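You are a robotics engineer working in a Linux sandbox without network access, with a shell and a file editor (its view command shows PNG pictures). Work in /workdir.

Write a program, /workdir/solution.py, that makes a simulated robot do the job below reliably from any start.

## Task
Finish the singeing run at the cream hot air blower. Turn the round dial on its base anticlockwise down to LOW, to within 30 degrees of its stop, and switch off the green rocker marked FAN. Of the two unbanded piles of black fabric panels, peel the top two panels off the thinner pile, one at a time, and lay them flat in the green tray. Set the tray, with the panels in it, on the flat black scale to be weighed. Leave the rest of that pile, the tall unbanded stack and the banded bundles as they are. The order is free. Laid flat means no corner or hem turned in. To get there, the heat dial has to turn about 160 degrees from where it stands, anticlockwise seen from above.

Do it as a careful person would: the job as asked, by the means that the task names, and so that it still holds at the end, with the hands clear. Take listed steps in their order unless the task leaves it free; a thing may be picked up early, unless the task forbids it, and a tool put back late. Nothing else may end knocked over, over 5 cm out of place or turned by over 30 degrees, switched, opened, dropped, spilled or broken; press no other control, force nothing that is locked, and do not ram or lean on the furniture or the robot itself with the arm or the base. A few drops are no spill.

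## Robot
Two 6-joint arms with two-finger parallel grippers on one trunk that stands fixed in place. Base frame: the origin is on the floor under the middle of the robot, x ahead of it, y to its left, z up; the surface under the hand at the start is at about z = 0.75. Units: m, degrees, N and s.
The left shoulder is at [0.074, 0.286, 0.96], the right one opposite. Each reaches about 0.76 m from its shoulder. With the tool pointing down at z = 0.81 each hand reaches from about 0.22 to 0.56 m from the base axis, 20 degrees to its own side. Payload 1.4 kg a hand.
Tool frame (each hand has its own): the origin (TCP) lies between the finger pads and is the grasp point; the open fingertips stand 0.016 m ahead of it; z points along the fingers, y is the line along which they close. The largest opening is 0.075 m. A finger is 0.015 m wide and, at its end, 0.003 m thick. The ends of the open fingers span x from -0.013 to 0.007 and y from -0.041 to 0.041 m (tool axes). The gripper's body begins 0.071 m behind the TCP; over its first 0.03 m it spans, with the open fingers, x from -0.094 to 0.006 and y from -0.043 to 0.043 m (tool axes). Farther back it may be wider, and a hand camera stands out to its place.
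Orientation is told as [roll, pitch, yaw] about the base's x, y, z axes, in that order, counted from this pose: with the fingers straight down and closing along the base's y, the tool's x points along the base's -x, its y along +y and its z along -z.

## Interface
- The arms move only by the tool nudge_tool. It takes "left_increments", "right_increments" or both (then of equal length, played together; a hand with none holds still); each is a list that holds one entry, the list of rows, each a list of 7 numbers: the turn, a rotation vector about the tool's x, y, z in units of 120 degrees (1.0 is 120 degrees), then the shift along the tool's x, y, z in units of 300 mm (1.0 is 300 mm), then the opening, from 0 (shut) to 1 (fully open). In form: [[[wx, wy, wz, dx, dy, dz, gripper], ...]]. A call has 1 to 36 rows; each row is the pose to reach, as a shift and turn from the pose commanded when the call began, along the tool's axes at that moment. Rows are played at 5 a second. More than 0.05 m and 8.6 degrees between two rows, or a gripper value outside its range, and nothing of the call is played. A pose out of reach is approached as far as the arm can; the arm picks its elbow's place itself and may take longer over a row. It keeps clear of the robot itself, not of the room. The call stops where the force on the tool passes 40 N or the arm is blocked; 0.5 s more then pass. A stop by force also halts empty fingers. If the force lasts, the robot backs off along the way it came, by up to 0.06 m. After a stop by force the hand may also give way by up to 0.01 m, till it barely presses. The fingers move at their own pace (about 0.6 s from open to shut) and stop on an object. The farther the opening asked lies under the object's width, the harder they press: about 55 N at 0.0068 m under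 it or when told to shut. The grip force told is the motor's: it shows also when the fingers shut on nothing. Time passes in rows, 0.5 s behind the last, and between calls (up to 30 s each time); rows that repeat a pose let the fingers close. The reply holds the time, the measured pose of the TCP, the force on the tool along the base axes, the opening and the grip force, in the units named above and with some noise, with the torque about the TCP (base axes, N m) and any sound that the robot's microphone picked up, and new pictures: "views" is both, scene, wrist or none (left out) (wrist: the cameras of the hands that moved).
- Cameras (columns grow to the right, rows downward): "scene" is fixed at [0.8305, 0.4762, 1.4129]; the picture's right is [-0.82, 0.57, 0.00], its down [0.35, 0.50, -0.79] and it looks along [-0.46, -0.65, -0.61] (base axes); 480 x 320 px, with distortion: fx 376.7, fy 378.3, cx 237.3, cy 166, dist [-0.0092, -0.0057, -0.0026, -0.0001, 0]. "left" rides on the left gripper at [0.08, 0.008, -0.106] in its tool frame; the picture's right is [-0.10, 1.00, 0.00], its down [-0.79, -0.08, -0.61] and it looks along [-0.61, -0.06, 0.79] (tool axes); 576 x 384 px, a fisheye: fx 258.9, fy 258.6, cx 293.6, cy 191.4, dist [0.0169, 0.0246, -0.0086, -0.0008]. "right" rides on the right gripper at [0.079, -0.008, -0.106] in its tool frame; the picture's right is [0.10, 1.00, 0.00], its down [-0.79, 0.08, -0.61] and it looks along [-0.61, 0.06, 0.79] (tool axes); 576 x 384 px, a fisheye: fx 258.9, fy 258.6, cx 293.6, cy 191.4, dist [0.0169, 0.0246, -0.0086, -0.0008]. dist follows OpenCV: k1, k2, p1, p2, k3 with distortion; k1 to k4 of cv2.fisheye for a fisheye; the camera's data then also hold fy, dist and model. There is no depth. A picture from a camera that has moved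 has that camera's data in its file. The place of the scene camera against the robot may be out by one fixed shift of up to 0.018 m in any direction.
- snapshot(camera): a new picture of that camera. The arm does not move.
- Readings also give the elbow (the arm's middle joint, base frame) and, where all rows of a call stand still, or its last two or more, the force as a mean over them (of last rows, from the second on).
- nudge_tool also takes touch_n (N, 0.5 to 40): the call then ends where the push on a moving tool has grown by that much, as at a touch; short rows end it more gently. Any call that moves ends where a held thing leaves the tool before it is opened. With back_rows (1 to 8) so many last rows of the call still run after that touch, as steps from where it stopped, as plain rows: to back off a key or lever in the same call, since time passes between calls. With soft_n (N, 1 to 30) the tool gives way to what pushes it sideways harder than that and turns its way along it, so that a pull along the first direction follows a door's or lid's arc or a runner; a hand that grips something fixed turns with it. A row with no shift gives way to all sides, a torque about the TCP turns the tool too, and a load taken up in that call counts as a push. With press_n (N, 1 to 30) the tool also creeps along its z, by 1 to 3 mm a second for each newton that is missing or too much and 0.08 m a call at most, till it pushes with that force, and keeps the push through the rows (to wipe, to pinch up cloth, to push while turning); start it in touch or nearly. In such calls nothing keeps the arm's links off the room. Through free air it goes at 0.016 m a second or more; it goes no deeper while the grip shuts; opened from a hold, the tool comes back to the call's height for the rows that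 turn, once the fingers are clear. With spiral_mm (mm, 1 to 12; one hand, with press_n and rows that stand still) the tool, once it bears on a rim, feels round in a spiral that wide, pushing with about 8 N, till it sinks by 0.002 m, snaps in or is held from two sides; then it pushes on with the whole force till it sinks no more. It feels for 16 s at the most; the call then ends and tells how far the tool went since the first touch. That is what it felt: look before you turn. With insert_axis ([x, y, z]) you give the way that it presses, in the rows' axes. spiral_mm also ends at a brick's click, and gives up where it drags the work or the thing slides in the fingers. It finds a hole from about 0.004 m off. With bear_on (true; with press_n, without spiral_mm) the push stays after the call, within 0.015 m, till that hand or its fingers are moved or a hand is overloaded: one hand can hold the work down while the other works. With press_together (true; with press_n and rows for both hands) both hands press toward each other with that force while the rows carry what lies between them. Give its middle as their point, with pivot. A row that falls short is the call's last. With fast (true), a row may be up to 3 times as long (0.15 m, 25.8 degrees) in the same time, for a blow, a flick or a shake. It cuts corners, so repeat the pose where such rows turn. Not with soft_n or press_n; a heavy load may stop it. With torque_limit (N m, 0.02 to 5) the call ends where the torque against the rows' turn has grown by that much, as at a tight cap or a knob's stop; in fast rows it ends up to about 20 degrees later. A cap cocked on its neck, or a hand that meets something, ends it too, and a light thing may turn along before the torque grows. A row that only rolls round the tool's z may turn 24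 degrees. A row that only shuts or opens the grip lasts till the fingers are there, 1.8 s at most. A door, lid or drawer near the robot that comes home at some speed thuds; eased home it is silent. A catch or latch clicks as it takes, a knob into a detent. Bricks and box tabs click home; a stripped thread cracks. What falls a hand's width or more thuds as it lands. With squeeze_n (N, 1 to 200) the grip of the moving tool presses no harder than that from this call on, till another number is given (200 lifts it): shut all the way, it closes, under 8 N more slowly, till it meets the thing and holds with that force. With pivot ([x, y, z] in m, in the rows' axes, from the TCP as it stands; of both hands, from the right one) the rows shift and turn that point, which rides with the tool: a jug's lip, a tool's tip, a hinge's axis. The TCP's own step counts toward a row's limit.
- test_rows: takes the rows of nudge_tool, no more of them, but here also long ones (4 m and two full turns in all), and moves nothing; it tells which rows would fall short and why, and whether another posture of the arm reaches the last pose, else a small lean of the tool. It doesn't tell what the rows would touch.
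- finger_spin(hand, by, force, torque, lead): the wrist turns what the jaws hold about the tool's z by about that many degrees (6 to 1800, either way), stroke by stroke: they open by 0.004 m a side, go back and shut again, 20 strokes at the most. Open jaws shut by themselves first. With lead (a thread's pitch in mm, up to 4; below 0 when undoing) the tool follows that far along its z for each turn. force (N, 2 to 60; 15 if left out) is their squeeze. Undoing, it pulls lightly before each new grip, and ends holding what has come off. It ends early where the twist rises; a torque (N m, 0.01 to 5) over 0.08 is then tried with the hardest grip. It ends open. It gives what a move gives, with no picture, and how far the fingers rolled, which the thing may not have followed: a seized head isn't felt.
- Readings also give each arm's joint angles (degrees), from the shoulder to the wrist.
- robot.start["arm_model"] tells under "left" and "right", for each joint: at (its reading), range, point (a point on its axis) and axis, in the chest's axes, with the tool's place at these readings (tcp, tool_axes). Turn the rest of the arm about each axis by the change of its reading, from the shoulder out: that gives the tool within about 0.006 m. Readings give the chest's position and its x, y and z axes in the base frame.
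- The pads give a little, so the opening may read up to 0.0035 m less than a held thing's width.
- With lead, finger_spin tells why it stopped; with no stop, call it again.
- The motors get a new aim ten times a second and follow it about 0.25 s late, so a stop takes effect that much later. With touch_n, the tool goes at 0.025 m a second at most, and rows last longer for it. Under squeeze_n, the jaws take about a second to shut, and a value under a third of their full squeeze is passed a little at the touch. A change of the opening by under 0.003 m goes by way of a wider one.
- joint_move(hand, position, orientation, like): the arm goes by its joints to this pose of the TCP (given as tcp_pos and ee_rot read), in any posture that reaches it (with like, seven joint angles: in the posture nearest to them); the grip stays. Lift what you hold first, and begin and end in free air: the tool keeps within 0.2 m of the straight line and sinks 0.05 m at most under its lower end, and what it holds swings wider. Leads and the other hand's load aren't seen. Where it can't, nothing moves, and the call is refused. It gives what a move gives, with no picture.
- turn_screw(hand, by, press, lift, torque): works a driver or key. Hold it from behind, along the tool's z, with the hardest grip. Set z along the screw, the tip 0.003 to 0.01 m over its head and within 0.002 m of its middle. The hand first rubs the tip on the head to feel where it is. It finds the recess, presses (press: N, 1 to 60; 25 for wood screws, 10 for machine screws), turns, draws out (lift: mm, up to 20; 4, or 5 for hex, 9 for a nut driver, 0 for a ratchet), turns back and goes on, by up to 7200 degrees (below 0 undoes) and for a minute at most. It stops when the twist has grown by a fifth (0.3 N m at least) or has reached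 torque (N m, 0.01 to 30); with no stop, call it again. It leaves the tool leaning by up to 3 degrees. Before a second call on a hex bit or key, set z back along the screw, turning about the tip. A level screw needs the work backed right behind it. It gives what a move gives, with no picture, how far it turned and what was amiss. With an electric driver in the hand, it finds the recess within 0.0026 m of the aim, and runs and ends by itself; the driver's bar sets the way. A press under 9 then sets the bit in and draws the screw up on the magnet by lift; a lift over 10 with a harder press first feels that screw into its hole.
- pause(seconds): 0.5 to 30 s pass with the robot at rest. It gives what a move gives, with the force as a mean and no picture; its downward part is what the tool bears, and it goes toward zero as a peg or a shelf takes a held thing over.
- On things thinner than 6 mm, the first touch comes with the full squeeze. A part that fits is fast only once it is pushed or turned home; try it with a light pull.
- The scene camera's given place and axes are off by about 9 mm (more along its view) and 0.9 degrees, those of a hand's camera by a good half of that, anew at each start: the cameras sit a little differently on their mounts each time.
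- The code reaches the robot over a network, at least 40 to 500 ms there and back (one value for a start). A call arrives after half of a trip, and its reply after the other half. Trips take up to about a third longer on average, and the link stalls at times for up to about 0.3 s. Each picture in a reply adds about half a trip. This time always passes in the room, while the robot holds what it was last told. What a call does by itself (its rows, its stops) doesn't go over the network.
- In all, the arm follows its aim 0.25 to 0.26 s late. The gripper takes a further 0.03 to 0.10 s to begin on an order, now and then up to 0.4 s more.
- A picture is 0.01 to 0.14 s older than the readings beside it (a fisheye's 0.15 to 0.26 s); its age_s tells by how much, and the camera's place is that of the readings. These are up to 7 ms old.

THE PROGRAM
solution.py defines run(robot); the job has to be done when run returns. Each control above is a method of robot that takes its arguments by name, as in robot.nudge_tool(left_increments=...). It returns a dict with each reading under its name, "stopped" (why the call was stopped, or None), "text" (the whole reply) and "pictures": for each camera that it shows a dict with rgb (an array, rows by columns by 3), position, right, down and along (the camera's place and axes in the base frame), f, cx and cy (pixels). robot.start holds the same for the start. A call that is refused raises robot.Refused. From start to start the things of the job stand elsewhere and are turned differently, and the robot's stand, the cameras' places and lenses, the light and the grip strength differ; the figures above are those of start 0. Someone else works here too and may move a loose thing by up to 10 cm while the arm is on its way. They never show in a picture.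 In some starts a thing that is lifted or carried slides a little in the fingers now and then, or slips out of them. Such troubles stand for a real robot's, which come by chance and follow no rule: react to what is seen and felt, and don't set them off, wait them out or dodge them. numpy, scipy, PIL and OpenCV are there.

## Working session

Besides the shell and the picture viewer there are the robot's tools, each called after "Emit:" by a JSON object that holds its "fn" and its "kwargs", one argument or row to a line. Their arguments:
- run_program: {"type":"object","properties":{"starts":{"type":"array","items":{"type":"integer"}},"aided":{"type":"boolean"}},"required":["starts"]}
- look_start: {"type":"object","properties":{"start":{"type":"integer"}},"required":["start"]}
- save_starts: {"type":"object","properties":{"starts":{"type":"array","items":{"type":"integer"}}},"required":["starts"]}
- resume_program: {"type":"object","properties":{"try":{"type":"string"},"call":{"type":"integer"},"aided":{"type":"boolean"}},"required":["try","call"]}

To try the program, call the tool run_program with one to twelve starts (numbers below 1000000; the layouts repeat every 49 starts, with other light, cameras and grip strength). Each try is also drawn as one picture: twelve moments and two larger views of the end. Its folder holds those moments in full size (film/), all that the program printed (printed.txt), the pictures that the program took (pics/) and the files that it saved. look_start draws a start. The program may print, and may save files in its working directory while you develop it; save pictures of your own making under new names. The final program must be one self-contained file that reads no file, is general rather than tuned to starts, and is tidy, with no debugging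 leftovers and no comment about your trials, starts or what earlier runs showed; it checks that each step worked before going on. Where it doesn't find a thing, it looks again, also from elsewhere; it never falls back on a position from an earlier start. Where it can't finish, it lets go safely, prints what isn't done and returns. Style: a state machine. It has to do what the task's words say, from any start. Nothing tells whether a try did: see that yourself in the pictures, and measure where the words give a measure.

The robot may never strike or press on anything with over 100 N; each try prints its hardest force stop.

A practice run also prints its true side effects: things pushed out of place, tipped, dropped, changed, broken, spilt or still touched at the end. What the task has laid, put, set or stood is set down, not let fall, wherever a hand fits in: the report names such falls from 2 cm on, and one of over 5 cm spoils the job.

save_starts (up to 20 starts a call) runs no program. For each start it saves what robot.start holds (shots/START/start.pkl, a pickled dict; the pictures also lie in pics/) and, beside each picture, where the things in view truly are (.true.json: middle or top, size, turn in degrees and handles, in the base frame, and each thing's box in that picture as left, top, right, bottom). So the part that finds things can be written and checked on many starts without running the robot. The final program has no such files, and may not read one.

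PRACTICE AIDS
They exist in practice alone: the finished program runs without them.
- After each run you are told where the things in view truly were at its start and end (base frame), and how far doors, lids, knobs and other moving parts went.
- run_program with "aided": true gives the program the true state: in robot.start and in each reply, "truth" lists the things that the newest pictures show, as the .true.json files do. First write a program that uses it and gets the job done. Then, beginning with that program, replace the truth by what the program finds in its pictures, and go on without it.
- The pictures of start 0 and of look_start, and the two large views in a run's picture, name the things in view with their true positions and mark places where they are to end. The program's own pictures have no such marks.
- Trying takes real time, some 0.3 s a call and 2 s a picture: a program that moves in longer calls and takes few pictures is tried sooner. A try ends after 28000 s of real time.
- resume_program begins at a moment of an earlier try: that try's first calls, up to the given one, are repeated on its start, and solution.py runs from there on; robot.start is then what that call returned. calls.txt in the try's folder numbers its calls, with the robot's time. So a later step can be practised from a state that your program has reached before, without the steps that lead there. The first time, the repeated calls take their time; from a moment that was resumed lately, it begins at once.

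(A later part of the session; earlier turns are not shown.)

Emit:
{"fn": "run_program", "kwargs": {
  "starts": [1014,1015,1016,1017,1018,1019,1020,1021,1022,1023,1024,1025]
}}

```text
start 1014: the program ran to its end; ended at 478 s after 213 calls; force stops 0; side effects: none; picture: runs/037_start1014/film.png
truly, at the start (base frame, m): heat dial middle [0.568, -0.29, 0.797], turned to 60.0 degrees (shut -110.0, open 110.0); black quarter panel middle [0.599, 0.002, 0.767], its own corners [[0.519, 0.055, 0.767], [0.507, -0.028, 0.767], [0.678, -0.049, 0.767], [0.659, 0.016, 0.767]], 100% lying open; done tray top [0.356, -0.082, 0.754], turned 9.0 degrees; black quarter panel middle [0.602, 0.001, 0.765], its own corners [[0.518, 0.046, 0.765], [0.514, -0.038, 0.765], [0.687, -0.042, 0.765], [0.661, 0.021, 0.765]], 100% lying open; green tray middle [0.356, -0.082, 0.785], turned 9.0 degrees; kitchen scale pan top [0.388, 0.15, 0.768], turned -90.0 degrees; fan switch middle [0.662, -0.266, 0.788], turned to 12.0 degrees (shut -12.0, open 12.0); kitchen scale tare button middle [0.284, 0.095, 0.769], slid to -0.0 (shut 0.0, open 0.002); kitchen scale middle [0.37, 0.15, 0.759], turned -90.0 degrees; banded black bundle middle [0.6, 0.147, 0.788], turned -90.0 degrees; black quarter panel middle [0.602, 0.0, 0.76], its own corners [[0.521, 0.051, 0.76], [0.511, -0.032, 0.76], [0.683, -0.049, 0.76], [0.662, 0.015, 0.76]], 100% lying open; black quarter panel middle [0.602, 0.001, 0.756], its own corners [[0.521, 0.051, 0.756], [0.511, -0.032, 0.756], [0.684, -0.048, 0.756], [0.662, 0.017, 0.756]], 100% lying open; white rubber band middle [0.555, 0.273, 0.786]; black quarter panel middle [0.602, 0.0, 0.755], its own corners [[0.52, 0.049, 0.754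], [0.512, -0.034, 0.755], [0.684, -0.047, 0.754], [0.662, 0.017, 0.755]], 100% lying open; black quarter panel middle [0.6, 0.0, 0.751], its own corners [[0.519, 0.05, 0.751], [0.509, -0.033, 0.751], [0.682, -0.049, 0.751], [0.66, 0.015, 0.751]], 100% lying open; black quarter panel middle [0.603, 0.003, 0.753], its own corners [[0.52, 0.05, 0.753], [0.514, -0.034, 0.753], [0.687, -0.042, 0.753], [0.663, 0.021, 0.753]], 100% lying open
truly, at the end (base frame, m): heat dial middle [0.568, -0.29, 0.797], turned to -108.4 degrees (shut -110.0, open 110.0); black quarter panel middle [0.408, 0.158, 0.773], its own corners [[0.366, 0.076, 0.774], [0.448, 0.071, 0.773], [0.45, 0.242, 0.773], [0.387, 0.216, 0.773]], 100% lying open; done tray top [0.403, 0.151, 0.772], turned 89.0 degrees; black quarter panel middle [0.405, 0.157, 0.776], its own corners [[0.374, 0.067, 0.782], [0.457, 0.079, 0.773], [0.433, 0.246, 0.775], [0.376, 0.209, 0.775]], 100% lying open; green tray middle [0.403, 0.151, 0.803], turned 89.0 degrees; kitchen scale pan top [0.388, 0.15, 0.768], turned -90.0 degrees; fan switch middle [0.661, -0.266, 0.788], turned to -12.0 degrees (shut -12.0, open 12.0); plastic template middle [0.365, 0.608, 0.751], turned -90.0 degrees; hot air blower middle [0.633, -0.368, 0.91], turned -90.0 degrees; white rubber band middle [0.555, 0.273, 0.786]; banded black bundle middle [0.599, 0.387, 0.782], turned -92.0 degrees; blower head middle [0.719, -0.375, 1.061], turned to 1.1 degrees (shut -12.0, open 20.0); kitchen scale middle [0.37, 0.15, 0.759], turned -90.0 degrees; banded black panel middle [0.599, 0.267, 0.821], its own corners [[0.513, 0.306, 0.821], [0.52, 0.222, 0.824], [0.686, 0.231, 0.821], [0.656, 0.292, 0.821]], 100% lying open; taped steel rod middle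 [0.537, 0.582, 0.758], turned -85.0 degrees; banded black panel middle [0.6, 0.265, 0.819], its own corners [[0.513, 0.305, 0.819], [0.514, 0.221, 0.819], [0.687, 0.227, 0.819], [0.657, 0.288, 0.819]], 100% lying open
truly, parts that move: heat dial turns from -110 (shut) to 110 (open) degrees: 60 at the start, -108.4 to 60 on the way, -108.4 at the end; fan switch turns from -12 (shut) to 12 (open) degrees: 12 at the start, -12 to 12 on the way, -12 at the end; kitchen scale tare button slides from 0 (shut) to 2 (open) mm: -0 at the start, -0 to -0 on the way, -0 at the end; blower head turns from -12 (shut) to 20 (open) degrees: 0.1 at the start, 0.1 to 1.1 on the way, 1.1 at the end; heater switch turns from -12 (shut) to 12 (open) degrees: -12 at the start, -12 to -12 on the way, -12 at the end

start 1015: the program ran to its end; ended at 483 s after 245 calls; force stops 0; side effects: none; picture: runs/037_start1015/film.png
truly, at the start (base frame, m): heat dial middle [0.568, -0.24, 0.797], turned to 60.0 degrees (shut -110.0, open 110.0); black quarter panel middle [0.599, 0.052, 0.767], its own corners [[0.519, 0.105, 0.767], [0.507, 0.022, 0.767], [0.678, 0.001, 0.767], [0.659, 0.066, 0.767]], 100% lying open; done tray top [0.36, -0.181, 0.754], turned 103.0 degrees; black quarter panel middle [0.602, 0.051, 0.765], its own corners [[0.518, 0.096, 0.765], [0.514, 0.012, 0.765], [0.687, 0.008, 0.765], [0.661, 0.071, 0.765]], 100% lying open; green tray middle [0.36, -0.181, 0.785], turned 103.0 degrees; kitchen scale pan top [0.388, 0.2, 0.768], turned -90.0 degrees; fan switch middle [0.662, -0.216, 0.788], turned to 12.0 degrees (shut -12.0, open 12.0); kitchen scale tare button middle [0.284, 0.145, 0.769], slid to -0.0 (shut 0.0, open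 0.002); kitchen scale middle [0.37, 0.2, 0.759], turned -90.0 degrees; hot air blower middle [0.633, -0.318, 0.91], turned -90.0 degrees; black quarter panel middle [0.6, 0.05, 0.762], its own corners [[0.517, 0.098, 0.762], [0.51, 0.014, 0.762], [0.683, 0.004, 0.762], [0.659, 0.068, 0.762]], 100% lying open; black quarter panel middle [0.6, 0.05, 0.758], its own corners [[0.518, 0.099, 0.758], [0.51, 0.015, 0.758], [0.683, 0.003, 0.758], [0.66, 0.068, 0.758]], 100% lying open; black quarter panel middle [0.602, 0.05, 0.76], its own corners [[0.521, 0.101, 0.76], [0.511, 0.018, 0.76], [0.683, 0.001, 0.76], [0.662, 0.065, 0.76]], 100% lying open; banded black bundle middle [0.6, 0.197, 0.788], turned -90.0 degrees; black quarter panel middle [0.602, 0.051, 0.756], its own corners [[0.521, 0.101, 0.756], [0.511, 0.018, 0.756], [0.684, 0.002, 0.756], [0.662, 0.067, 0.756]], 100% lying open; blower head middle [0.719, -0.324, 1.063], turned to 0.1 degrees (shut -12.0, open 20.0)
truly, at the end (base frame, m): heat dial middle [0.568, -0.24, 0.797], turned to -106.3 degrees (shut -110.0, open 110.0); black quarter panel middle [0.39, 0.189, 0.773], its own corners [[0.422, 0.279, 0.773], [0.338, 0.27, 0.773], [0.362, 0.099, 0.773], [0.42, 0.135, 0.773]], 100% lying open; done tray top [0.397, 0.191, 0.772], turned 90.0 degrees; black quarter panel middle [0.396, 0.188, 0.775], its own corners [[0.42, 0.279, 0.775], [0.337, 0.264, 0.775], [0.374, 0.096, 0.775], [0.429, 0.136, 0.775]], 100% lying open; green tray middle [0.397, 0.191, 0.803], turned 90.0 degrees; kitchen scale pan top [0.388, 0.2, 0.768], turned -90.0 degrees; fan switch middle [0.661, -0.216, 0.788], turned to -12.0 degrees (shut -12.0, open 12.0); kitchen scale middle [0.37, 0.2, 0.759], turned -90.0 degrees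; plastic template middle [0.365, 0.658, 0.751], turned -90.0 degrees; banded black panel middle [0.599, 0.317, 0.821], its own corners [[0.513, 0.356, 0.821], [0.52, 0.272, 0.824], [0.686, 0.281, 0.821], [0.656, 0.342, 0.821]], 100% lying open; banded black panel middle [0.6, 0.315, 0.819], its own corners [[0.513, 0.355, 0.819], [0.514, 0.271, 0.819], [0.687, 0.277, 0.819], [0.657, 0.338, 0.819]], 100% lying open; banded black panel middle [0.6, 0.315, 0.817], its own corners [[0.512, 0.354, 0.817], [0.514, 0.27, 0.817], [0.687, 0.277, 0.817], [0.657, 0.338, 0.817]], 100% lying open; kitchen scale tare button middle [0.284, 0.145, 0.769], slid to -0.0 (shut 0.0, open 0.002); banded black panel middle [0.6, 0.314, 0.816], its own corners [[0.513, 0.354, 0.815], [0.514, 0.27, 0.815], [0.687, 0.276, 0.815], [0.657, 0.337, 0.815]], 100% lying open; banded black bundle middle [0.599, 0.437, 0.782], turned -92.0 degrees; hot air blower middle [0.633, -0.318, 0.91], turned -90.0 degrees
truly, parts that move: heat dial turns from -110 (shut) to 110 (open) degrees: 60 at the start, -106.3 to 60 on the way, -106.3 at the end; fan switch turns from -12 (shut) to 12 (open) degrees: 12 at the start, -12 to 12 on the way, -12 at the end; kitchen scale tare button slides from 0 (shut) to 2 (open) mm: -0 at the start, -0 to -0 on the way, -0 at the end; blower head turns from -12 (shut) to 20 (open) degrees: 0.1 at the start, 0.1 to 1 on the way, 1 at the end; heater switch turns from -12 (shut) to 12 (open) degrees: -12 at the start, -12 to -12 on the way, -12 at the end

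start 1016: the program ran to its end; ended at 442 s after 249 calls; force stops 0; side effects: none; picture: runs/037_start1016/film.png
truly, at the start (base frame, m): heat dial middle [0.568, -0.24, 0.797], turned to 60.0 degrees (shut -110.0, open 110.0); black quarter panel middle [0.599, 0.052, 0.767], its own corners [[0.519, 0.105, 0.767], [0.507, 0.022, 0.767], [0.678, 0.001, 0.767], [0.659, 0.066, 0.767]], 100% lying open; done tray top [0.361, -0.099, 0.754], turned 89.0 degrees; black quarter panel middle [0.602, 0.051, 0.765], its own corners [[0.518, 0.096, 0.765], [0.514, 0.012, 0.765], [0.687, 0.008, 0.765], [0.661, 0.071, 0.765]], 100% lying open; green tray middle [0.361, -0.099, 0.785], turned 89.0 degrees; kitchen scale pan top [0.388, 0.2, 0.768], turned -90.0 degrees; fan switch middle [0.662, -0.216, 0.788], turned to 12.0 degrees (shut -12.0, open 12.0); kitchen scale tare button middle [0.284, 0.145, 0.769], slid to -0.0 (shut 0.0, open 0.002); kitchen scale middle [0.37, 0.2, 0.759], turned -90.0 degrees; bag of panels middle [0.406, -0.779, 0.785]; banded black bundle middle [0.6, 0.197, 0.788], turned -90.0 degrees; black quarter panel middle [0.6, 0.05, 0.762], its own corners [[0.517, 0.098, 0.762], [0.51, 0.014, 0.762], [0.683, 0.004, 0.762], [0.659, 0.068, 0.762]], 100% lying open; black quarter panel middle [0.6, 0.05, 0.758], its own corners [[0.518, 0.099, 0.758], [0.51, 0.015, 0.758], [0.683, 0.003, 0.758], [0.66, 0.068, 0.758]], 100% lying open; black quarter panel middle [0.602, 0.05, 0.76], its own corners [[0.521, 0.101, 0.76], [0.511, 0.018, 0.76], [0.683, 0.001, 0.76], [0.662, 0.065, 0.76]], 100% lying open; black quarter panel middle [0.602, 0.051, 0.756], its own corners [[0.521, 0.101, 0.756], [0.511, 0.018, 0.756],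 [0.684, 0.002, 0.756], [0.662, 0.067, 0.756]], 100% lying open; black quarter panel middle [0.602, 0.05, 0.755], its own corners [[0.52, 0.099, 0.754], [0.512, 0.016, 0.755], [0.684, 0.003, 0.754], [0.662, 0.067, 0.755]], 100% lying open
truly, at the end (base frame, m): heat dial middle [0.568, -0.24, 0.797], turned to -107.2 degrees (shut -110.0, open 110.0); black quarter panel middle [0.398, 0.2, 0.774], its own corners [[0.432, 0.288, 0.774], [0.349, 0.28, 0.773], [0.364, 0.112, 0.773], [0.424, 0.144, 0.773]], 100% lying open; done tray top [0.395, 0.194, 0.772], turned 91.0 degrees; black quarter panel middle [0.409, 0.195, 0.776], its own corners [[0.431, 0.286, 0.776], [0.351, 0.271, 0.776], [0.388, 0.103, 0.775], [0.443, 0.143, 0.774]], 100% lying open; green tray middle [0.395, 0.194, 0.803], turned 91.0 degrees; kitchen scale pan top [0.388, 0.2, 0.768], turned -90.0 degrees; fan switch middle [0.661, -0.216, 0.788], turned to -12.0 degrees (shut -12.0, open 12.0); kitchen scale middle [0.37, 0.2, 0.759], turned -90.0 degrees; plastic template middle [0.365, 0.658, 0.751], turned -90.0 degrees; banded black panel middle [0.599, 0.317, 0.821], its own corners [[0.513, 0.356, 0.821], [0.52, 0.272, 0.824], [0.686, 0.281, 0.821], [0.656, 0.342, 0.821]], 100% lying open; banded black panel middle [0.6, 0.315, 0.819], its own corners [[0.513, 0.355, 0.819], [0.514, 0.271, 0.819], [0.687, 0.277, 0.819], [0.657, 0.338, 0.819]], 100% lying open; kitchen scale tare button middle [0.284, 0.145, 0.769], slid to -0.0 (shut 0.0, open 0.002); banded black panel middle [0.6, 0.315, 0.817], its own corners [[0.512, 0.354, 0.817], [0.514, 0.27, 0.817], [0.687, 0.277, 0.817], [0.657, 0.338, 0.817]], 100% lying open; banded black panel middle [0.6, 0.314, 0.816], its own corners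 [[0.513, 0.354, 0.815], [0.514, 0.27, 0.815], [0.687, 0.276, 0.815], [0.657, 0.337, 0.815]], 100% lying open; hot air blower middle [0.633, -0.318, 0.91], turned -90.0 degrees; banded black bundle middle [0.599, 0.437, 0.782], turned -92.0 degrees
truly, parts that move: heat dial turns from -110 (shut) to 110 (open) degrees: 60 at the start, -107.2 to 60 on the way, -107.2 at the end; fan switch turns from -12 (shut) to 12 (open) degrees: 12 at the start, -12 to 12 on the way, -12 at the end; kitchen scale tare button slides from 0 (shut) to 2 (open) mm: -0 at the start, -0 to -0 on the way, -0 at the end; blower head turns from -12 (shut) to 20 (open) degrees: 0.1 at the start, 0.1 to 0.9 on the way, 0.9 at the end; heater switch turns from -12 (shut) to 12 (open) degrees: -12 at the start, -12 to -12 on the way, -12 at the end

start 1017: the program ran to its end; ended at 420 s after 238 calls; force stops 0; side effects: none; picture: runs/037_start1017/film.png
truly, at the start (base frame, m): heat dial middle [0.568, -0.24, 0.797], turned to 60.0 degrees (shut -110.0, open 110.0); black quarter panel middle [0.599, 0.052, 0.767], its own corners [[0.519, 0.105, 0.767], [0.507, 0.022, 0.767], [0.678, 0.001, 0.767], [0.659, 0.066, 0.767]], 100% lying open; done tray top [0.324, -0.186, 0.754], turned -97.0 degrees; black quarter panel middle [0.602, 0.051, 0.765], its own corners [[0.518, 0.096, 0.765], [0.514, 0.012, 0.765], [0.687, 0.008, 0.765], [0.661, 0.071, 0.765]], 100% lying open; green tray middle [0.324, -0.186, 0.785], turned -97.0 degrees; kitchen scale pan top [0.388, 0.2, 0.768], turned -90.0 degrees; fan switch middle [0.662, -0.216, 0.788], turned to 12.0 degrees (shut -12.0, open 12.0); kitchen scale tare button middle [0.284, 0.145, 0.769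], slid to -0.0 (shut 0.0, open 0.002); kitchen scale middle [0.37, 0.2, 0.759], turned -90.0 degrees; hot air blower middle [0.633, -0.318, 0.91], turned -90.0 degrees; black quarter panel middle [0.6, 0.05, 0.762], its own corners [[0.517, 0.098, 0.762], [0.51, 0.014, 0.762], [0.683, 0.004, 0.762], [0.659, 0.068, 0.762]], 100% lying open; banded black bundle middle [0.6, 0.197, 0.788], turned -90.0 degrees; blower head middle [0.719, -0.324, 1.063], turned to 0.1 degrees (shut -12.0, open 20.0); heater switch middle [0.661, -0.262, 0.788], turned to -12.0 degrees (shut -12.0, open 12.0); black collar panel middle [0.645, -0.083, 0.814], its own corners [[0.562, -0.026, 0.813], [0.552, -0.119, 0.813], [0.699, -0.14, 0.814], [0.709, -0.045, 0.814]], 100% lying open; black quarter panel middle [0.6, 0.05, 0.758], its own corners [[0.518, 0.099, 0.758], [0.51, 0.015, 0.758], [0.683, 0.003, 0.758], [0.66, 0.068, 0.758]], 100% lying open
truly, at the end (base frame, m): heat dial middle [0.568, -0.24, 0.797], turned to -104.1 degrees (shut -110.0, open 110.0); black quarter panel middle [0.392, 0.192, 0.773], its own corners [[0.427, 0.279, 0.773], [0.344, 0.275, 0.773], [0.358, 0.104, 0.773], [0.418, 0.136, 0.773]], 100% lying open; done tray top [0.397, 0.195, 0.772], turned -89.0 degrees; black quarter panel middle [0.408, 0.193, 0.775], its own corners [[0.439, 0.282, 0.776], [0.356, 0.274, 0.775], [0.379, 0.104, 0.775], [0.437, 0.139, 0.775]], 100% lying open; green tray middle [0.397, 0.195, 0.803], turned -89.0 degrees; kitchen scale pan top [0.388, 0.2, 0.768], turned -90.0 degrees; fan switch middle [0.661, -0.216, 0.788], turned to -12.0 degrees (shut -12.0, open 12.0); kitchen scale middle [0.37, 0.2, 0.759], turned -90.0 degrees; plastic template middle [0.365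, 0.658, 0.751], turned -90.0 degrees; banded black panel middle [0.599, 0.317, 0.821], its own corners [[0.513, 0.356, 0.821], [0.52, 0.272, 0.824], [0.686, 0.281, 0.821], [0.656, 0.342, 0.821]], 100% lying open; banded black panel middle [0.6, 0.315, 0.819], its own corners [[0.513, 0.355, 0.819], [0.514, 0.271, 0.819], [0.687, 0.277, 0.819], [0.657, 0.338, 0.819]], 100% lying open; banded black panel middle [0.6, 0.315, 0.817], its own corners [[0.512, 0.354, 0.817], [0.514, 0.27, 0.817], [0.687, 0.277, 0.817], [0.657, 0.338, 0.817]], 100% lying open; banded black panel middle [0.6, 0.314, 0.816], its own corners [[0.513, 0.354, 0.815], [0.514, 0.27, 0.815], [0.687, 0.276, 0.815], [0.657, 0.337, 0.815]], 100% lying open; kitchen scale tare button middle [0.284, 0.145, 0.769], slid to -0.0 (shut 0.0, open 0.002); banded black bundle middle [0.599, 0.437, 0.782], turned -92.0 degrees; hot air blower middle [0.633, -0.318, 0.91], turned -90.0 degrees
truly, parts that move: heat dial turns from -110 (shut) to 110 (open) degrees: 60 at the start, -104.1 to 60 on the way, -104.1 at the end; fan switch turns from -12 (shut) to 12 (open) degrees: 12 at the start, -12 to 12 on the way, -12 at the end; kitchen scale tare button slides from 0 (shut) to 2 (open) mm: -0 at the start, -0 to -0 on the way, -0 at the end; blower head turns from -12 (shut) to 20 (open) degrees: 0.1 at the start, 0.1 to 0.9 on the way, 0.9 at the end; heater switch turns from -12 (shut) to 12 (open) degrees: -12 at the start, -12 to -12 on the way, -12 at the end

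start 1018: the program ran to its end; ended at 347 s after 212 calls; force stops 0; side effects: none; picture: runs/037_start1018/film.png
truly, at the start (base frame, m): heat dial middle [0.568, -0.19, 0.797], turned to 60.0 degrees (shut -110.0, open 110.0); black quarter panel middle [0.599, 0.102, 0.767], its own corners [[0.519, 0.155, 0.767], [0.507, 0.072, 0.767], [0.678, 0.051, 0.767], [0.659, 0.116, 0.767]], 100% lying open; done tray top [0.341, 0.006, 0.754], turned -77.0 degrees; black quarter panel middle [0.602, 0.101, 0.765], its own corners [[0.518, 0.146, 0.765], [0.514, 0.062, 0.765], [0.687, 0.058, 0.765], [0.661, 0.121, 0.765]], 100% lying open; green tray middle [0.341, 0.006, 0.785], turned -77.0 degrees; kitchen scale pan top [0.388, 0.25, 0.768], turned -90.0 degrees; fan switch middle [0.663, -0.166, 0.788], turned to 12.0 degrees (shut -12.0, open 12.0); kitchen scale tare button middle [0.284, 0.195, 0.769], slid to -0.0 (shut 0.0, open 0.002); kitchen scale middle [0.37, 0.25, 0.759], turned -90.0 degrees; bag of panels middle [0.406, -0.729, 0.785]; rubber band middle [0.512, -0.657, 0.751]; black quarter panel middle [0.6, 0.1, 0.762], its own corners [[0.517, 0.148, 0.762], [0.51, 0.064, 0.762], [0.683, 0.054, 0.762], [0.659, 0.118, 0.762]], 100% lying open; black quarter panel middle [0.6, 0.1, 0.758], its own corners [[0.518, 0.149, 0.758], [0.51, 0.065, 0.758], [0.683, 0.054, 0.758], [0.66, 0.118, 0.758]], 100% lying open; black quarter panel middle [0.602, 0.101, 0.756], its own corners [[0.521, 0.151, 0.756], [0.511, 0.068, 0.756], [0.684, 0.052, 0.756], [0.662, 0.117, 0.756]], 100% lying open; black quarter panel middle [0.602, 0.1, 0.755], its own corners [[0.52, 0.149, 0.754], [0.512, 0.066, 0.755], [0.684, 0.053, 0.754],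 [0.662, 0.117, 0.755]], 100% lying open; black quarter panel middle [0.6, 0.1, 0.751], its own corners [[0.519, 0.15, 0.751], [0.509, 0.067, 0.751], [0.682, 0.051, 0.751], [0.66, 0.115, 0.751]], 100% lying open
truly, at the end (base frame, m): heat dial middle [0.568, -0.19, 0.797], turned to -105.1 degrees (shut -110.0, open 110.0); black quarter panel middle [0.379, 0.249, 0.773], its own corners [[0.4, 0.341, 0.773], [0.318, 0.323, 0.773], [0.358, 0.156, 0.773], [0.413, 0.197, 0.773]], 100% lying open; done tray top [0.394, 0.251, 0.772], turned -90.0 degrees; black quarter panel middle [0.387, 0.244, 0.776], its own corners [[0.413, 0.334, 0.779], [0.33, 0.321, 0.775], [0.364, 0.152, 0.775], [0.42, 0.192, 0.775]], 100% lying open; green tray middle [0.394, 0.251, 0.803], turned -90.0 degrees; kitchen scale pan top [0.388, 0.25, 0.768], turned -90.0 degrees; fan switch middle [0.661, -0.166, 0.788], turned to -12.0 degrees (shut -12.0, open 12.0); kitchen scale middle [0.37, 0.25, 0.759], turned -90.0 degrees; kitchen scale tare button middle [0.284, 0.195, 0.769], slid to -0.0 (shut 0.0, open 0.002); white rubber band middle [0.555, 0.373, 0.786]; banded black panel middle [0.599, 0.368, 0.821], its own corners [[0.513, 0.406, 0.821], [0.52, 0.322, 0.824], [0.686, 0.331, 0.821], [0.655, 0.392, 0.821]], 100% lying open; banded black panel middle [0.6, 0.365, 0.819], its own corners [[0.513, 0.405, 0.819], [0.514, 0.321, 0.819], [0.687, 0.327, 0.819], [0.657, 0.388, 0.819]], 100% lying open; banded black panel middle [0.6, 0.365, 0.817], its own corners [[0.512, 0.404, 0.817], [0.514, 0.32, 0.817], [0.687, 0.327, 0.817], [0.657, 0.389, 0.817]], 100% lying open; banded black bundle middle [0.599, 0.487, 0.782], turned -92.0 degrees; bag of panels middle [0.406, -0.729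, 0.785]; plastic template middle [0.365, 0.708, 0.751], turned -90.0 degrees
truly, parts that move: heat dial turns from -110 (shut) to 110 (open) degrees: 60 at the start, -105.1 to 60 on the way, -105.1 at the end; fan switch turns from -12 (shut) to 12 (open) degrees: 12 at the start, -12 to 12 on the way, -12 at the end; kitchen scale tare button slides from 0 (shut) to 2 (open) mm: -0 at the start, -0 to -0 on the way, -0 at the end; blower head turns from -12 (shut) to 20 (open) degrees: 0.1 at the start, 0.1 to 0.1 on the way, 0.1 at the end; heater switch turns from -12 (shut) to 12 (open) degrees: -12 at the start, -12 to -12 on the way, -12 at the end

start 1019: the program ran to its end; ended at 391 s after 223 calls; force stops 0; side effects: none; picture: runs/037_start1019/film.png
truly, at the start (base frame, m): heat dial middle [0.618, -0.24, 0.797], turned to 60.0 degrees (shut -110.0, open 110.0); black quarter panel middle [0.649, 0.052, 0.767], its own corners [[0.569, 0.105, 0.767], [0.557, 0.022, 0.767], [0.728, 0.001, 0.767], [0.709, 0.066, 0.767]], 100% lying open; done tray top [0.409, -0.047, 0.754], turned -103.0 degrees; black quarter panel middle [0.652, 0.051, 0.765], its own corners [[0.568, 0.096, 0.765], [0.564, 0.012, 0.765], [0.737, 0.008, 0.765], [0.711, 0.071, 0.765]], 100% lying open; green tray middle [0.409, -0.047, 0.785], turned -103.0 degrees; kitchen scale pan top [0.438, 0.2, 0.768], turned -90.0 degrees; fan switch middle [0.712, -0.216, 0.788], turned to 12.0 degrees (shut -12.0, open 12.0); kitchen scale tare button middle [0.334, 0.145, 0.769], slid to -0.0 (shut 0.0, open 0.002); kitchen scale middle [0.42, 0.2, 0.759], turned -90.0 degrees
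truly, at the end (base frame, m): heat dial middle [0.618, -0.24, 0.797], turned to -104.4 degrees (shut -110.0, open 110.0); black quarter panel middle [0.431, 0.201, 0.773], its own corners [[0.477, 0.281, 0.773], [0.395, 0.289, 0.773], [0.384, 0.121, 0.773], [0.448, 0.142, 0.773]], 100% lying open; done tray top [0.445, 0.198, 0.772], turned -90.0 degrees; black quarter panel middle [0.447, 0.199, 0.776], its own corners [[0.481, 0.287, 0.781], [0.4, 0.281, 0.775], [0.415, 0.11, 0.775], [0.474, 0.144, 0.774]], 100% lying open; green tray middle [0.445, 0.198, 0.803], turned -90.0 degrees; kitchen scale pan top [0.438, 0.2, 0.768], turned -90.0 degrees; fan switch middle [0.711, -0.216, 0.788], turned to -12.0 degrees (shut -12.0, open 12.0); kitchen scale middle [0.42, 0.2, 0.759], turned -90.0 degrees; plastic template middle [0.415, 0.658, 0.751], turned -90.0 degrees; kitchen scale tare button middle [0.334, 0.145, 0.769], slid to -0.0 (shut 0.0, open 0.002); white rubber band middle [0.605, 0.323, 0.786]
truly, parts that move: heat dial turns from -110 (shut) to 110 (open) degrees: 60 at the start, -104.4 to 60 on the way, -104.4 at the end; fan switch turns from -12 (shut) to 12 (open) degrees: 12 at the start, -12 to 12 on the way, -12 at the end; kitchen scale tare button slides from 0 (shut) to 2 (open) mm: -0 at the start, -0 to -0 on the way, -0 at the end; blower head turns from -12 (shut) to 20 (open) degrees: 0.1 at the start, 0.1 to 0.1 on the way, 0.1 at the end; heater switch turns from -12 (shut) to 12 (open) degrees: -12 at the start, -12 to -12 on the way, -12 at the end

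start 1020: the program ran to its end; ended at 382 s after 238 calls; force stops 0; side effects: none; picture: runs/037_start1020/film.png
truly, at the start (base frame, m): heat dial middle [0.568, -0.29, 0.797], turned to 60.0 degrees (shut -110.0, open 110.0); black quarter panel middle [0.599, 0.002, 0.767], its own corners [[0.519, 0.055, 0.767], [0.507, -0.028, 0.767], [0.678, -0.049, 0.767], [0.659, 0.016, 0.767]], 100% lying open; done tray top [0.353, -0.152, 0.754], turned -114.0 degrees; black quarter panel middle [0.602, 0.001, 0.765], its own corners [[0.518, 0.046, 0.765], [0.514, -0.038, 0.765], [0.687, -0.042, 0.765], [0.661, 0.021, 0.765]], 100% lying open; green tray middle [0.353, -0.152, 0.785], turned -114.0 degrees; kitchen scale pan top [0.388, 0.15, 0.768], turned -90.0 degrees; fan switch middle [0.662, -0.266, 0.788], turned to 12.0 degrees (shut -12.0, open 12.0); kitchen scale tare button middle [0.284, 0.095, 0.769], slid to -0.0 (shut 0.0, open 0.002); kitchen scale middle [0.37, 0.15, 0.759], turned -90.0 degrees; banded black bundle middle [0.6, 0.147, 0.788], turned -90.0 degrees; black quarter panel middle [0.6, 0.0, 0.751], its own corners [[0.519, 0.05, 0.751], [0.509, -0.033, 0.751], [0.682, -0.049, 0.751], [0.66, 0.015, 0.751]], 100% lying open; black quarter panel middle [0.603, 0.003, 0.753], its own corners [[0.52, 0.05, 0.753], [0.514, -0.034, 0.753], [0.687, -0.042, 0.753], [0.663, 0.021, 0.753]], 100% lying open; white rubber band middle [0.555, 0.273, 0.786]; bag of panels middle [0.406, -0.829, 0.785]; banded black panel middle [0.6, 0.265, 0.819], its own corners [[0.513, 0.305, 0.819], [0.514, 0.221, 0.819], [0.687, 0.227, 0.819], [0.657, 0.288, 0.819]], 100% lying open; banded black panel middle [0.599, 0.267, 0.821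], its own corners [[0.513, 0.306, 0.821], [0.52, 0.222, 0.824], [0.686, 0.231, 0.821], [0.656, 0.292, 0.821]], 100% lying open
truly, at the end (base frame, m): heat dial middle [0.568, -0.29, 0.797], turned to -108.2 degrees (shut -110.0, open 110.0); black quarter panel middle [0.387, 0.15, 0.773], its own corners [[0.419, 0.24, 0.773], [0.336, 0.231, 0.773], [0.357, 0.061, 0.773], [0.416, 0.096, 0.773]], 100% lying open; done tray top [0.394, 0.149, 0.772], turned -90.0 degrees; black quarter panel middle [0.395, 0.149, 0.776], its own corners [[0.434, 0.234, 0.777], [0.351, 0.234, 0.775], [0.356, 0.063, 0.775], [0.418, 0.092, 0.775]], 100% lying open; green tray middle [0.394, 0.149, 0.803], turned -90.0 degrees; kitchen scale pan top [0.388, 0.15, 0.768], turned -90.0 degrees; fan switch middle [0.661, -0.266, 0.788], turned to -12.0 degrees (shut -12.0, open 12.0); plastic template middle [0.365, 0.608, 0.751], turned -90.0 degrees; hot air blower middle [0.633, -0.368, 0.91], turned -90.0 degrees; white rubber band middle [0.555, 0.273, 0.786]; banded black bundle middle [0.599, 0.387, 0.782], turned -92.0 degrees; kitchen scale middle [0.37, 0.15, 0.759], turned -90.0 degrees; banded black panel middle [0.599, 0.267, 0.821], its own corners [[0.513, 0.306, 0.821], [0.52, 0.222, 0.824], [0.686, 0.231, 0.821], [0.656, 0.292, 0.821]], 100% lying open; taped steel rod middle [0.537, 0.582, 0.758], turned -85.0 degrees; blower head middle [0.719, -0.375, 1.062], turned to 0.9 degrees (shut -12.0, open 20.0); banded black panel middle [0.6, 0.265, 0.819], its own corners [[0.513, 0.305, 0.819], [0.514, 0.221, 0.819], [0.687, 0.227, 0.819], [0.657, 0.288, 0.819]], 100% lying open
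truly, parts that move: heat dial turns from -110 (shut) to 110 (open) degrees: 60 at the start, -108.2 to 60 on the way, -108.2 at the end; fan switch turns from -12 (shut) to 12 (open) degrees: 12 at the start, -12 to 12 on the way, -12 at the end; kitchen scale tare button slides from 0 (shut) to 2 (open) mm: -0 at the start, -0 to -0 on the way, -0 at the end; blower head turns from -12 (shut) to 20 (open) degrees: 0.1 at the start, 0.1 to 0.9 on the way, 0.9 at the end; heater switch turns from -12 (shut) to 12 (open) degrees: -12 at the start, -12 to -12 on the way, -12 at the end

start 1021: the program ran to its end; ended at 394 s after 233 calls; force stops 0; side effects: none; picture: runs/037_start1021/film.png
truly, at the start (base frame, m): heat dial middle [0.568, -0.24, 0.797], turned to 60.0 degrees (shut -110.0, open 110.0); black quarter panel middle [0.599, 0.052, 0.767], its own corners [[0.519, 0.105, 0.767], [0.507, 0.022, 0.767], [0.678, 0.001, 0.767], [0.659, 0.066, 0.767]], 100% lying open; done tray top [0.338, -0.147, 0.754], turned 84.0 degrees; black quarter panel middle [0.602, 0.051, 0.765], its own corners [[0.518, 0.096, 0.765], [0.514, 0.012, 0.765], [0.687, 0.008, 0.765], [0.661, 0.071, 0.765]], 100% lying open; green tray middle [0.338, -0.147, 0.785], turned 84.0 degrees; kitchen scale pan top [0.388, 0.2, 0.768], turned -90.0 degrees; fan switch middle [0.662, -0.216, 0.788], turned to 12.0 degrees (shut -12.0, open 12.0); kitchen scale tare button middle [0.284, 0.145, 0.769], slid to -0.0 (shut 0.0, open 0.002); kitchen scale middle [0.37, 0.2, 0.759], turned -90.0 degrees; bag of panels middle [0.406, -0.779, 0.785]; banded black bundle middle [0.6, 0.197, 0.788], turned -90.0 degrees; black quarter panel middle [0.6,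 0.05, 0.762], its own corners [[0.517, 0.098, 0.762], [0.51, 0.014, 0.762], [0.683, 0.004, 0.762], [0.659, 0.068, 0.762]], 100% lying open; black quarter panel middle [0.6, 0.05, 0.758], its own corners [[0.518, 0.099, 0.758], [0.51, 0.015, 0.758], [0.683, 0.003, 0.758], [0.66, 0.068, 0.758]], 100% lying open; black quarter panel middle [0.602, 0.05, 0.76], its own corners [[0.521, 0.101, 0.76], [0.511, 0.018, 0.76], [0.683, 0.001, 0.76], [0.662, 0.065, 0.76]], 100% lying open; black quarter panel middle [0.602, 0.051, 0.756], its own corners [[0.521, 0.101, 0.756], [0.511, 0.018, 0.756], [0.684, 0.002, 0.756], [0.662, 0.067, 0.756]], 100% lying open; black quarter panel middle [0.602, 0.05, 0.755], its own corners [[0.52, 0.099, 0.754], [0.512, 0.016, 0.755], [0.684, 0.003, 0.754], [0.662, 0.067, 0.755]], 100% lying open
truly, at the end (base frame, m): heat dial middle [0.568, -0.24, 0.797], turned to -95.7 degrees (shut -110.0, open 110.0); black quarter panel middle [0.361, 0.188, 0.774], its own corners [[0.398, 0.274, 0.775], [0.315, 0.272, 0.773], [0.325, 0.1, 0.773], [0.386, 0.131, 0.773]], 100% lying open; done tray top [0.39, 0.195, 0.772], turned 90.0 degrees; black quarter panel middle [0.377, 0.196, 0.777], its own corners [[0.406, 0.283, 0.777], [0.324, 0.276, 0.777], [0.35, 0.105, 0.775], [0.408, 0.142, 0.774]], 100% lying open; green tray middle [0.39, 0.195, 0.803], turned 90.0 degrees; kitchen scale pan top [0.388, 0.2, 0.768], turned -90.0 degrees; fan switch middle [0.661, -0.216, 0.788], turned to -12.0 degrees (shut -12.0, open 12.0); plastic template middle [0.365, 0.658, 0.751], turned -90.0 degrees; kitchen scale middle [0.37, 0.2, 0.759], turned -90.0 degrees; white rubber band middle [0.555, 0.323, 0.786]; banded black panel middle [0.599, 0.317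, 0.821], its own corners [[0.513, 0.356, 0.821], [0.52, 0.272, 0.824], [0.686, 0.281, 0.821], [0.656, 0.342, 0.821]], 100% lying open; banded black panel middle [0.6, 0.315, 0.819], its own corners [[0.513, 0.355, 0.819], [0.514, 0.271, 0.819], [0.687, 0.277, 0.819], [0.657, 0.338, 0.819]], 100% lying open; banded black panel middle [0.6, 0.315, 0.817], its own corners [[0.512, 0.354, 0.817], [0.514, 0.27, 0.817], [0.687, 0.277, 0.817], [0.657, 0.338, 0.817]], 100% lying open; banded black panel middle [0.6, 0.314, 0.816], its own corners [[0.513, 0.354, 0.815], [0.514, 0.27, 0.815], [0.687, 0.276, 0.815], [0.657, 0.337, 0.815]], 100% lying open; kitchen scale tare button middle [0.284, 0.145, 0.769], slid to -0.0 (shut 0.0, open 0.002); banded black bundle middle [0.599, 0.437, 0.782], turned -92.0 degrees
truly, parts that move: heat dial turns from -110 (shut) to 110 (open) degrees: 60 at the start, -95.7 to 60 on the way, -95.7 at the end; fan switch turns from -12 (shut) to 12 (open) degrees: 12 at the start, -12 to 12 on the way, -12 at the end; kitchen scale tare button slides from 0 (shut) to 2 (open) mm: -0 at the start, -0 to -0 on the way, -0 at the end; blower head turns from -12 (shut) to 20 (open) degrees: 0.1 at the start, 0.1 to 0.1 on the way, 0.1 at the end; heater switch turns from -12 (shut) to 12 (open) degrees: -12 at the start, -12 to -12 on the way, -12 at the end

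start 1022: the program ran to its end; ended at 441 s after 239 calls; force stops 0; side effects: none; picture: runs/037_start1022/film.png
truly, at the start (base frame, m): heat dial middle [0.618, -0.24, 0.797], turned to 60.0 degrees (shut -110.0, open 110.0); black quarter panel middle [0.649, 0.052, 0.767], its own corners [[0.569, 0.105, 0.767], [0.558, 0.022, 0.767], [0.729, 0.001, 0.767], [0.709, 0.066, 0.767]], 100% lying open; done tray top [0.423, -0.032, 0.754], turned -4.0 degrees; black quarter panel middle [0.652, 0.051, 0.765], its own corners [[0.568, 0.096, 0.765], [0.564, 0.012, 0.765], [0.737, 0.008, 0.765], [0.711, 0.071, 0.765]], 100% lying open; green tray middle [0.423, -0.032, 0.785], turned -4.0 degrees; kitchen scale pan top [0.438, 0.2, 0.768], turned -90.0 degrees; fan switch middle [0.713, -0.216, 0.788], turned to 12.0 degrees (shut -12.0, open 12.0); kitchen scale tare button middle [0.334, 0.145, 0.769], slid to -0.0 (shut 0.0, open 0.002); kitchen scale middle [0.42, 0.2, 0.759], turned -90.0 degrees; bag of panels middle [0.456, -0.779, 0.785]; empty plastic bag middle [0.265, -0.7, 0.636], its own corners [[0.243, -0.638, 0.563], [0.244, -0.763, 0.563], [0.289, -0.766, 0.563], [0.295, -0.633, 0.564]], 24% lying open
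truly, at the end (base frame, m): heat dial middle [0.618, -0.24, 0.797], turned to -102.1 degrees (shut -110.0, open 110.0); black quarter panel middle [0.443, 0.195, 0.774], its own corners [[0.47, 0.286, 0.774], [0.388, 0.273, 0.773], [0.417, 0.105, 0.773], [0.474, 0.142, 0.773]], 100% lying open; done tray top [0.446, 0.199, 0.772], turned -90.0 degrees; black quarter panel middle [0.436, 0.198, 0.776], its own corners [[0.464, 0.284, 0.778], [0.383, 0.277, 0.775], [0.406, 0.11, 0.775], [0.464, 0.144, 0.775]], 100% lying open; green tray middle [0.446, 0.199, 0.803], turned -90.0 degrees; kitchen scale pan top [0.438, 0.2, 0.768], turned -90.0 degrees; fan switch middle [0.711, -0.216, 0.788], turned to -12.0 degrees (shut -12.0, open 12.0); kitchen scale middle [0.42, 0.2, 0.759], turned -90.0 degrees; plastic template middle [0.415, 0.658, 0.751], turned -90.0 degrees; kitchen scale tare button middle [0.334, 0.145, 0.769], slid to -0.0 (shut 0.0, open 0.002); white rubber band middle [0.605, 0.323, 0.786]
truly, parts that move: heat dial turns from -110 (shut) to 110 (open) degrees: 60 at the start, -102.1 to 60 on the way, -102.1 at the end; fan switch turns from -12 (shut) to 12 (open) degrees: 12 at the start, -12 to 12 on the way, -12 at the end; kitchen scale tare button slides from 0 (shut) to 2 (open) mm: -0 at the start, -0 to -0 on the way, -0 at the end; blower head turns from -12 (shut) to 20 (open) degrees: 0.1 at the start, 0.1 to 0.1 on the way, 0.1 at the end; heater switch turns from -12 (shut) to 12 (open) degrees: -12 at the start, -12 to -12 on the way, -12 at the end

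start 1023: the program ran to its end; ended at 426 s after 236 calls; force stops 0; side effects: none; picture: runs/037_start1023/film.png
truly, at the start (base frame, m): heat dial middle [0.568, -0.14, 0.797], turned to 60.0 degrees (shut -110.0, open 110.0); black quarter panel middle [0.599, 0.152, 0.767], its own corners [[0.519, 0.205, 0.767], [0.507, 0.122, 0.767], [0.678, 0.101, 0.767], [0.659, 0.166, 0.767]], 100% lying open; done tray top [0.367, 0.048, 0.754], turned -88.0 degrees; black quarter panel middle [0.602, 0.151, 0.765], its own corners [[0.518, 0.196, 0.765], [0.514, 0.112, 0.765], [0.687, 0.108, 0.765], [0.661, 0.171, 0.765]], 100% lying open; green tray middle [0.367, 0.048, 0.785], turned -88.0 degrees; kitchen scale pan top [0.388, 0.3, 0.768], turned -90.0 degrees; fan switch middle [0.662, -0.116, 0.788], turned to 12.0 degrees (shut -12.0, open 12.0); kitchen scale tare button middle [0.284, 0.245, 0.769], slid to -0.0 (shut 0.0, open 0.002); kitchen scale middle [0.37, 0.3, 0.759], turned -90.0 degrees; bag of panels middle [0.406, -0.679, 0.785]; black quarter panel middle [0.6, 0.15, 0.762], its own corners [[0.517, 0.198, 0.762], [0.51, 0.114, 0.762], [0.683, 0.104, 0.762], [0.659, 0.168, 0.762]], 100% lying open; rubber band middle [0.512, -0.607, 0.751]; black quarter panel middle [0.6, 0.15, 0.758], its own corners [[0.518, 0.199, 0.758], [0.51, 0.115, 0.758], [0.683, 0.103, 0.758], [0.66, 0.168, 0.758]], 100% lying open; black quarter panel middle [0.602, 0.151, 0.756], its own corners [[0.521, 0.201, 0.756], [0.511, 0.118, 0.756], [0.684, 0.102, 0.756], [0.662, 0.167, 0.756]], 100% lying open; black quarter panel middle [0.602, 0.15, 0.755], its own corners [[0.52, 0.199, 0.754], [0.512, 0.116, 0.755], [0.684, 0.103, 0.754],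 [0.662, 0.167, 0.755]], 100% lying open; black quarter panel middle [0.6, 0.15, 0.751], its own corners [[0.519, 0.2, 0.751], [0.509, 0.117, 0.751], [0.682, 0.101, 0.751], [0.66, 0.165, 0.751]], 100% lying open
truly, at the end (base frame, m): heat dial middle [0.568, -0.14, 0.797], turned to -103.0 degrees (shut -110.0, open 110.0); black quarter panel middle [0.399, 0.3, 0.774], its own corners [[0.433, 0.388, 0.773], [0.35, 0.381, 0.773], [0.365, 0.212, 0.773], [0.426, 0.244, 0.773]], 100% lying open; done tray top [0.398, 0.303, 0.772], turned -91.0 degrees; black quarter panel middle [0.408, 0.297, 0.776], its own corners [[0.431, 0.387, 0.778], [0.35, 0.372, 0.775], [0.386, 0.206, 0.775], [0.442, 0.245, 0.774]], 100% lying open; green tray middle [0.398, 0.303, 0.803], turned -91.0 degrees; kitchen scale pan top [0.388, 0.3, 0.768], turned -90.0 degrees; fan switch middle [0.661, -0.116, 0.788], turned to -12.0 degrees (shut -12.0, open 12.0); kitchen scale middle [0.37, 0.3, 0.759], turned -90.0 degrees; kitchen scale tare button middle [0.284, 0.245, 0.769], slid to -0.0 (shut 0.0, open 0.002); white rubber band middle [0.555, 0.423, 0.786]; banded black panel middle [0.599, 0.417, 0.821], its own corners [[0.513, 0.456, 0.821], [0.52, 0.372, 0.824], [0.686, 0.381, 0.821], [0.656, 0.442, 0.821]], 100% lying open; banded black panel middle [0.6, 0.415, 0.819], its own corners [[0.513, 0.455, 0.819], [0.514, 0.371, 0.819], [0.687, 0.377, 0.819], [0.657, 0.438, 0.819]], 100% lying open; banded black panel middle [0.6, 0.414, 0.816], its own corners [[0.513, 0.454, 0.815], [0.514, 0.37, 0.815], [0.687, 0.376, 0.815], [0.657, 0.437, 0.815]], 100% lying open; bag of panels middle [0.406, -0.679, 0.785]; rubber band middle [0.512, -0.607, 0.751]; banded black bundle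 middle [0.6, 0.537, 0.782], turned -92.0 degrees
truly, parts that move: heat dial turns from -110 (shut) to 110 (open) degrees: 60 at the start, -103 to 60 on the way, -103 at the end; fan switch turns from -12 (shut) to 12 (open) degrees: 12 at the start, -12 to 12 on the way, -12 at the end; kitchen scale tare button slides from 0 (shut) to 2 (open) mm: -0 at the start, -0 to -0 on the way, -0 at the end; blower head turns from -12 (shut) to 20 (open) degrees: 0.1 at the start, 0.1 to 0.1 on the way, 0.1 at the end; heater switch turns from -12 (shut) to 12 (open) degrees: -12 at the start, -12 to -12 on the way, -12 at the end
Trouble in press_fan: stopped in row 3 (left hand): the arm was blocked (hand on something outside); the commanded pose is now the measured one

start 1024: the program ran to its end; ended at 430 s after 258 calls; force stops 0; side effects: none; picture: runs/037_start1024/film.png
truly, at the start (base frame, m): heat dial middle [0.568, -0.24, 0.797], turned to 60.0 degrees (shut -110.0, open 110.0); black quarter panel middle [0.599, 0.052, 0.767], its own corners [[0.519, 0.105, 0.767], [0.507, 0.022, 0.767], [0.678, 0.001, 0.767], [0.659, 0.066, 0.767]], 100% lying open; done tray top [0.377, -0.121, 0.754], turned 88.0 degrees; black quarter panel middle [0.602, 0.051, 0.765], its own corners [[0.518, 0.096, 0.765], [0.514, 0.012, 0.765], [0.687, 0.008, 0.765], [0.661, 0.071, 0.765]], 100% lying open; green tray middle [0.377, -0.121, 0.785], turned 88.0 degrees; kitchen scale pan top [0.388, 0.2, 0.768], turned -90.0 degrees; fan switch middle [0.662, -0.216, 0.788], turned to 12.0 degrees (shut -12.0, open 12.0); kitchen scale tare button middle [0.284, 0.145, 0.769], slid to -0.0 (shut 0.0, open 0.002); kitchen scale middle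 [0.37, 0.2, 0.759], turned -90.0 degrees; bag of panels middle [0.406, -0.779, 0.785]; banded black bundle middle [0.6, 0.197, 0.788], turned -90.0 degrees; black quarter panel middle [0.6, 0.05, 0.762], its own corners [[0.517, 0.098, 0.762], [0.51, 0.014, 0.762], [0.683, 0.004, 0.762], [0.659, 0.068, 0.762]], 100% lying open; black quarter panel middle [0.6, 0.05, 0.758], its own corners [[0.518, 0.099, 0.758], [0.51, 0.015, 0.758], [0.683, 0.003, 0.758], [0.66, 0.068, 0.758]], 100% lying open; black quarter panel middle [0.602, 0.051, 0.756], its own corners [[0.521, 0.101, 0.756], [0.511, 0.018, 0.756], [0.684, 0.002, 0.756], [0.662, 0.067, 0.756]], 100% lying open; black quarter panel middle [0.6, 0.05, 0.751], its own corners [[0.519, 0.1, 0.751], [0.509, 0.017, 0.751], [0.682, 0.001, 0.751], [0.66, 0.065, 0.751]], 100% lying open; black quarter panel middle [0.603, 0.053, 0.753], its own corners [[0.52, 0.1, 0.753], [0.514, 0.016, 0.753], [0.687, 0.008, 0.753], [0.663, 0.071, 0.753]], 100% lying open
truly, at the end (base frame, m): heat dial middle [0.568, -0.24, 0.797], turned to -105.2 degrees (shut -110.0, open 110.0); black quarter panel middle [0.389, 0.193, 0.773], its own corners [[0.416, 0.282, 0.773], [0.333, 0.27, 0.773], [0.362, 0.103, 0.773], [0.42, 0.139, 0.773]], 100% lying open; done tray top [0.393, 0.194, 0.772], turned 90.0 degrees; black quarter panel middle [0.381, 0.194, 0.775], its own corners [[0.434, 0.272, 0.774], [0.355, 0.286, 0.775], [0.328, 0.117, 0.774], [0.394, 0.134, 0.775]], 100% lying open; green tray middle [0.393, 0.194, 0.803], turned 90.0 degrees; kitchen scale pan top [0.388, 0.2, 0.768], turned -90.0 degrees; fan switch middle [0.661, -0.216, 0.788], turned to -12.0 degrees (shut -12.0, open 12.0); kitchen scale middle [0.37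, 0.2, 0.759], turned -90.0 degrees; plastic template middle [0.365, 0.658, 0.751], turned -90.0 degrees; white rubber band middle [0.555, 0.323, 0.786]; banded black panel middle [0.599, 0.317, 0.821], its own corners [[0.513, 0.356, 0.821], [0.52, 0.272, 0.824], [0.686, 0.281, 0.821], [0.656, 0.342, 0.821]], 100% lying open; banded black panel middle [0.6, 0.315, 0.819], its own corners [[0.513, 0.355, 0.819], [0.514, 0.271, 0.819], [0.687, 0.277, 0.819], [0.657, 0.338, 0.819]], 100% lying open; banded black panel middle [0.6, 0.315, 0.817], its own corners [[0.512, 0.354, 0.817], [0.514, 0.27, 0.817], [0.687, 0.277, 0.817], [0.657, 0.338, 0.817]], 100% lying open; banded black panel middle [0.6, 0.314, 0.816], its own corners [[0.513, 0.354, 0.815], [0.514, 0.27, 0.815], [0.687, 0.276, 0.815], [0.657, 0.337, 0.815]], 100% lying open; banded black panel middle [0.6, 0.314, 0.814], its own corners [[0.513, 0.355, 0.813], [0.513, 0.271, 0.813], [0.686, 0.276, 0.814], [0.657, 0.338, 0.814]], 100% lying open; banded black panel middle [0.6, 0.315, 0.812], its own corners [[0.513, 0.354, 0.812], [0.514, 0.27, 0.812], [0.687, 0.278, 0.812], [0.657, 0.339, 0.812]], 100% lying open
truly, parts that move: heat dial turns from -110 (shut) to 110 (open) degrees: 60 at the start, -105.2 to 60 on the way, -105.2 at the end; fan switch turns from -12 (shut) to 12 (open) degrees: 12 at the start, -12 to 12 on the way, -12 at the end; kitchen scale tare button slides from 0 (shut) to 2 (open) mm: -0 at the start, -0 to -0 on the way, -0 at the end; blower head turns from -12 (shut) to 20 (open) degrees: 0.1 at the start, 0.1 to 0.1 on the way, 0.1 at the end; heater switch turns from -12 (shut) to 12 (open) degrees: -12 at the start, -12 to -12 on the way, -12 at the end

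start 1025: the program ran to its end; ended at 396 s after 226 calls; force stops 0; side effects: none; picture: runs/037_start1025/film.png
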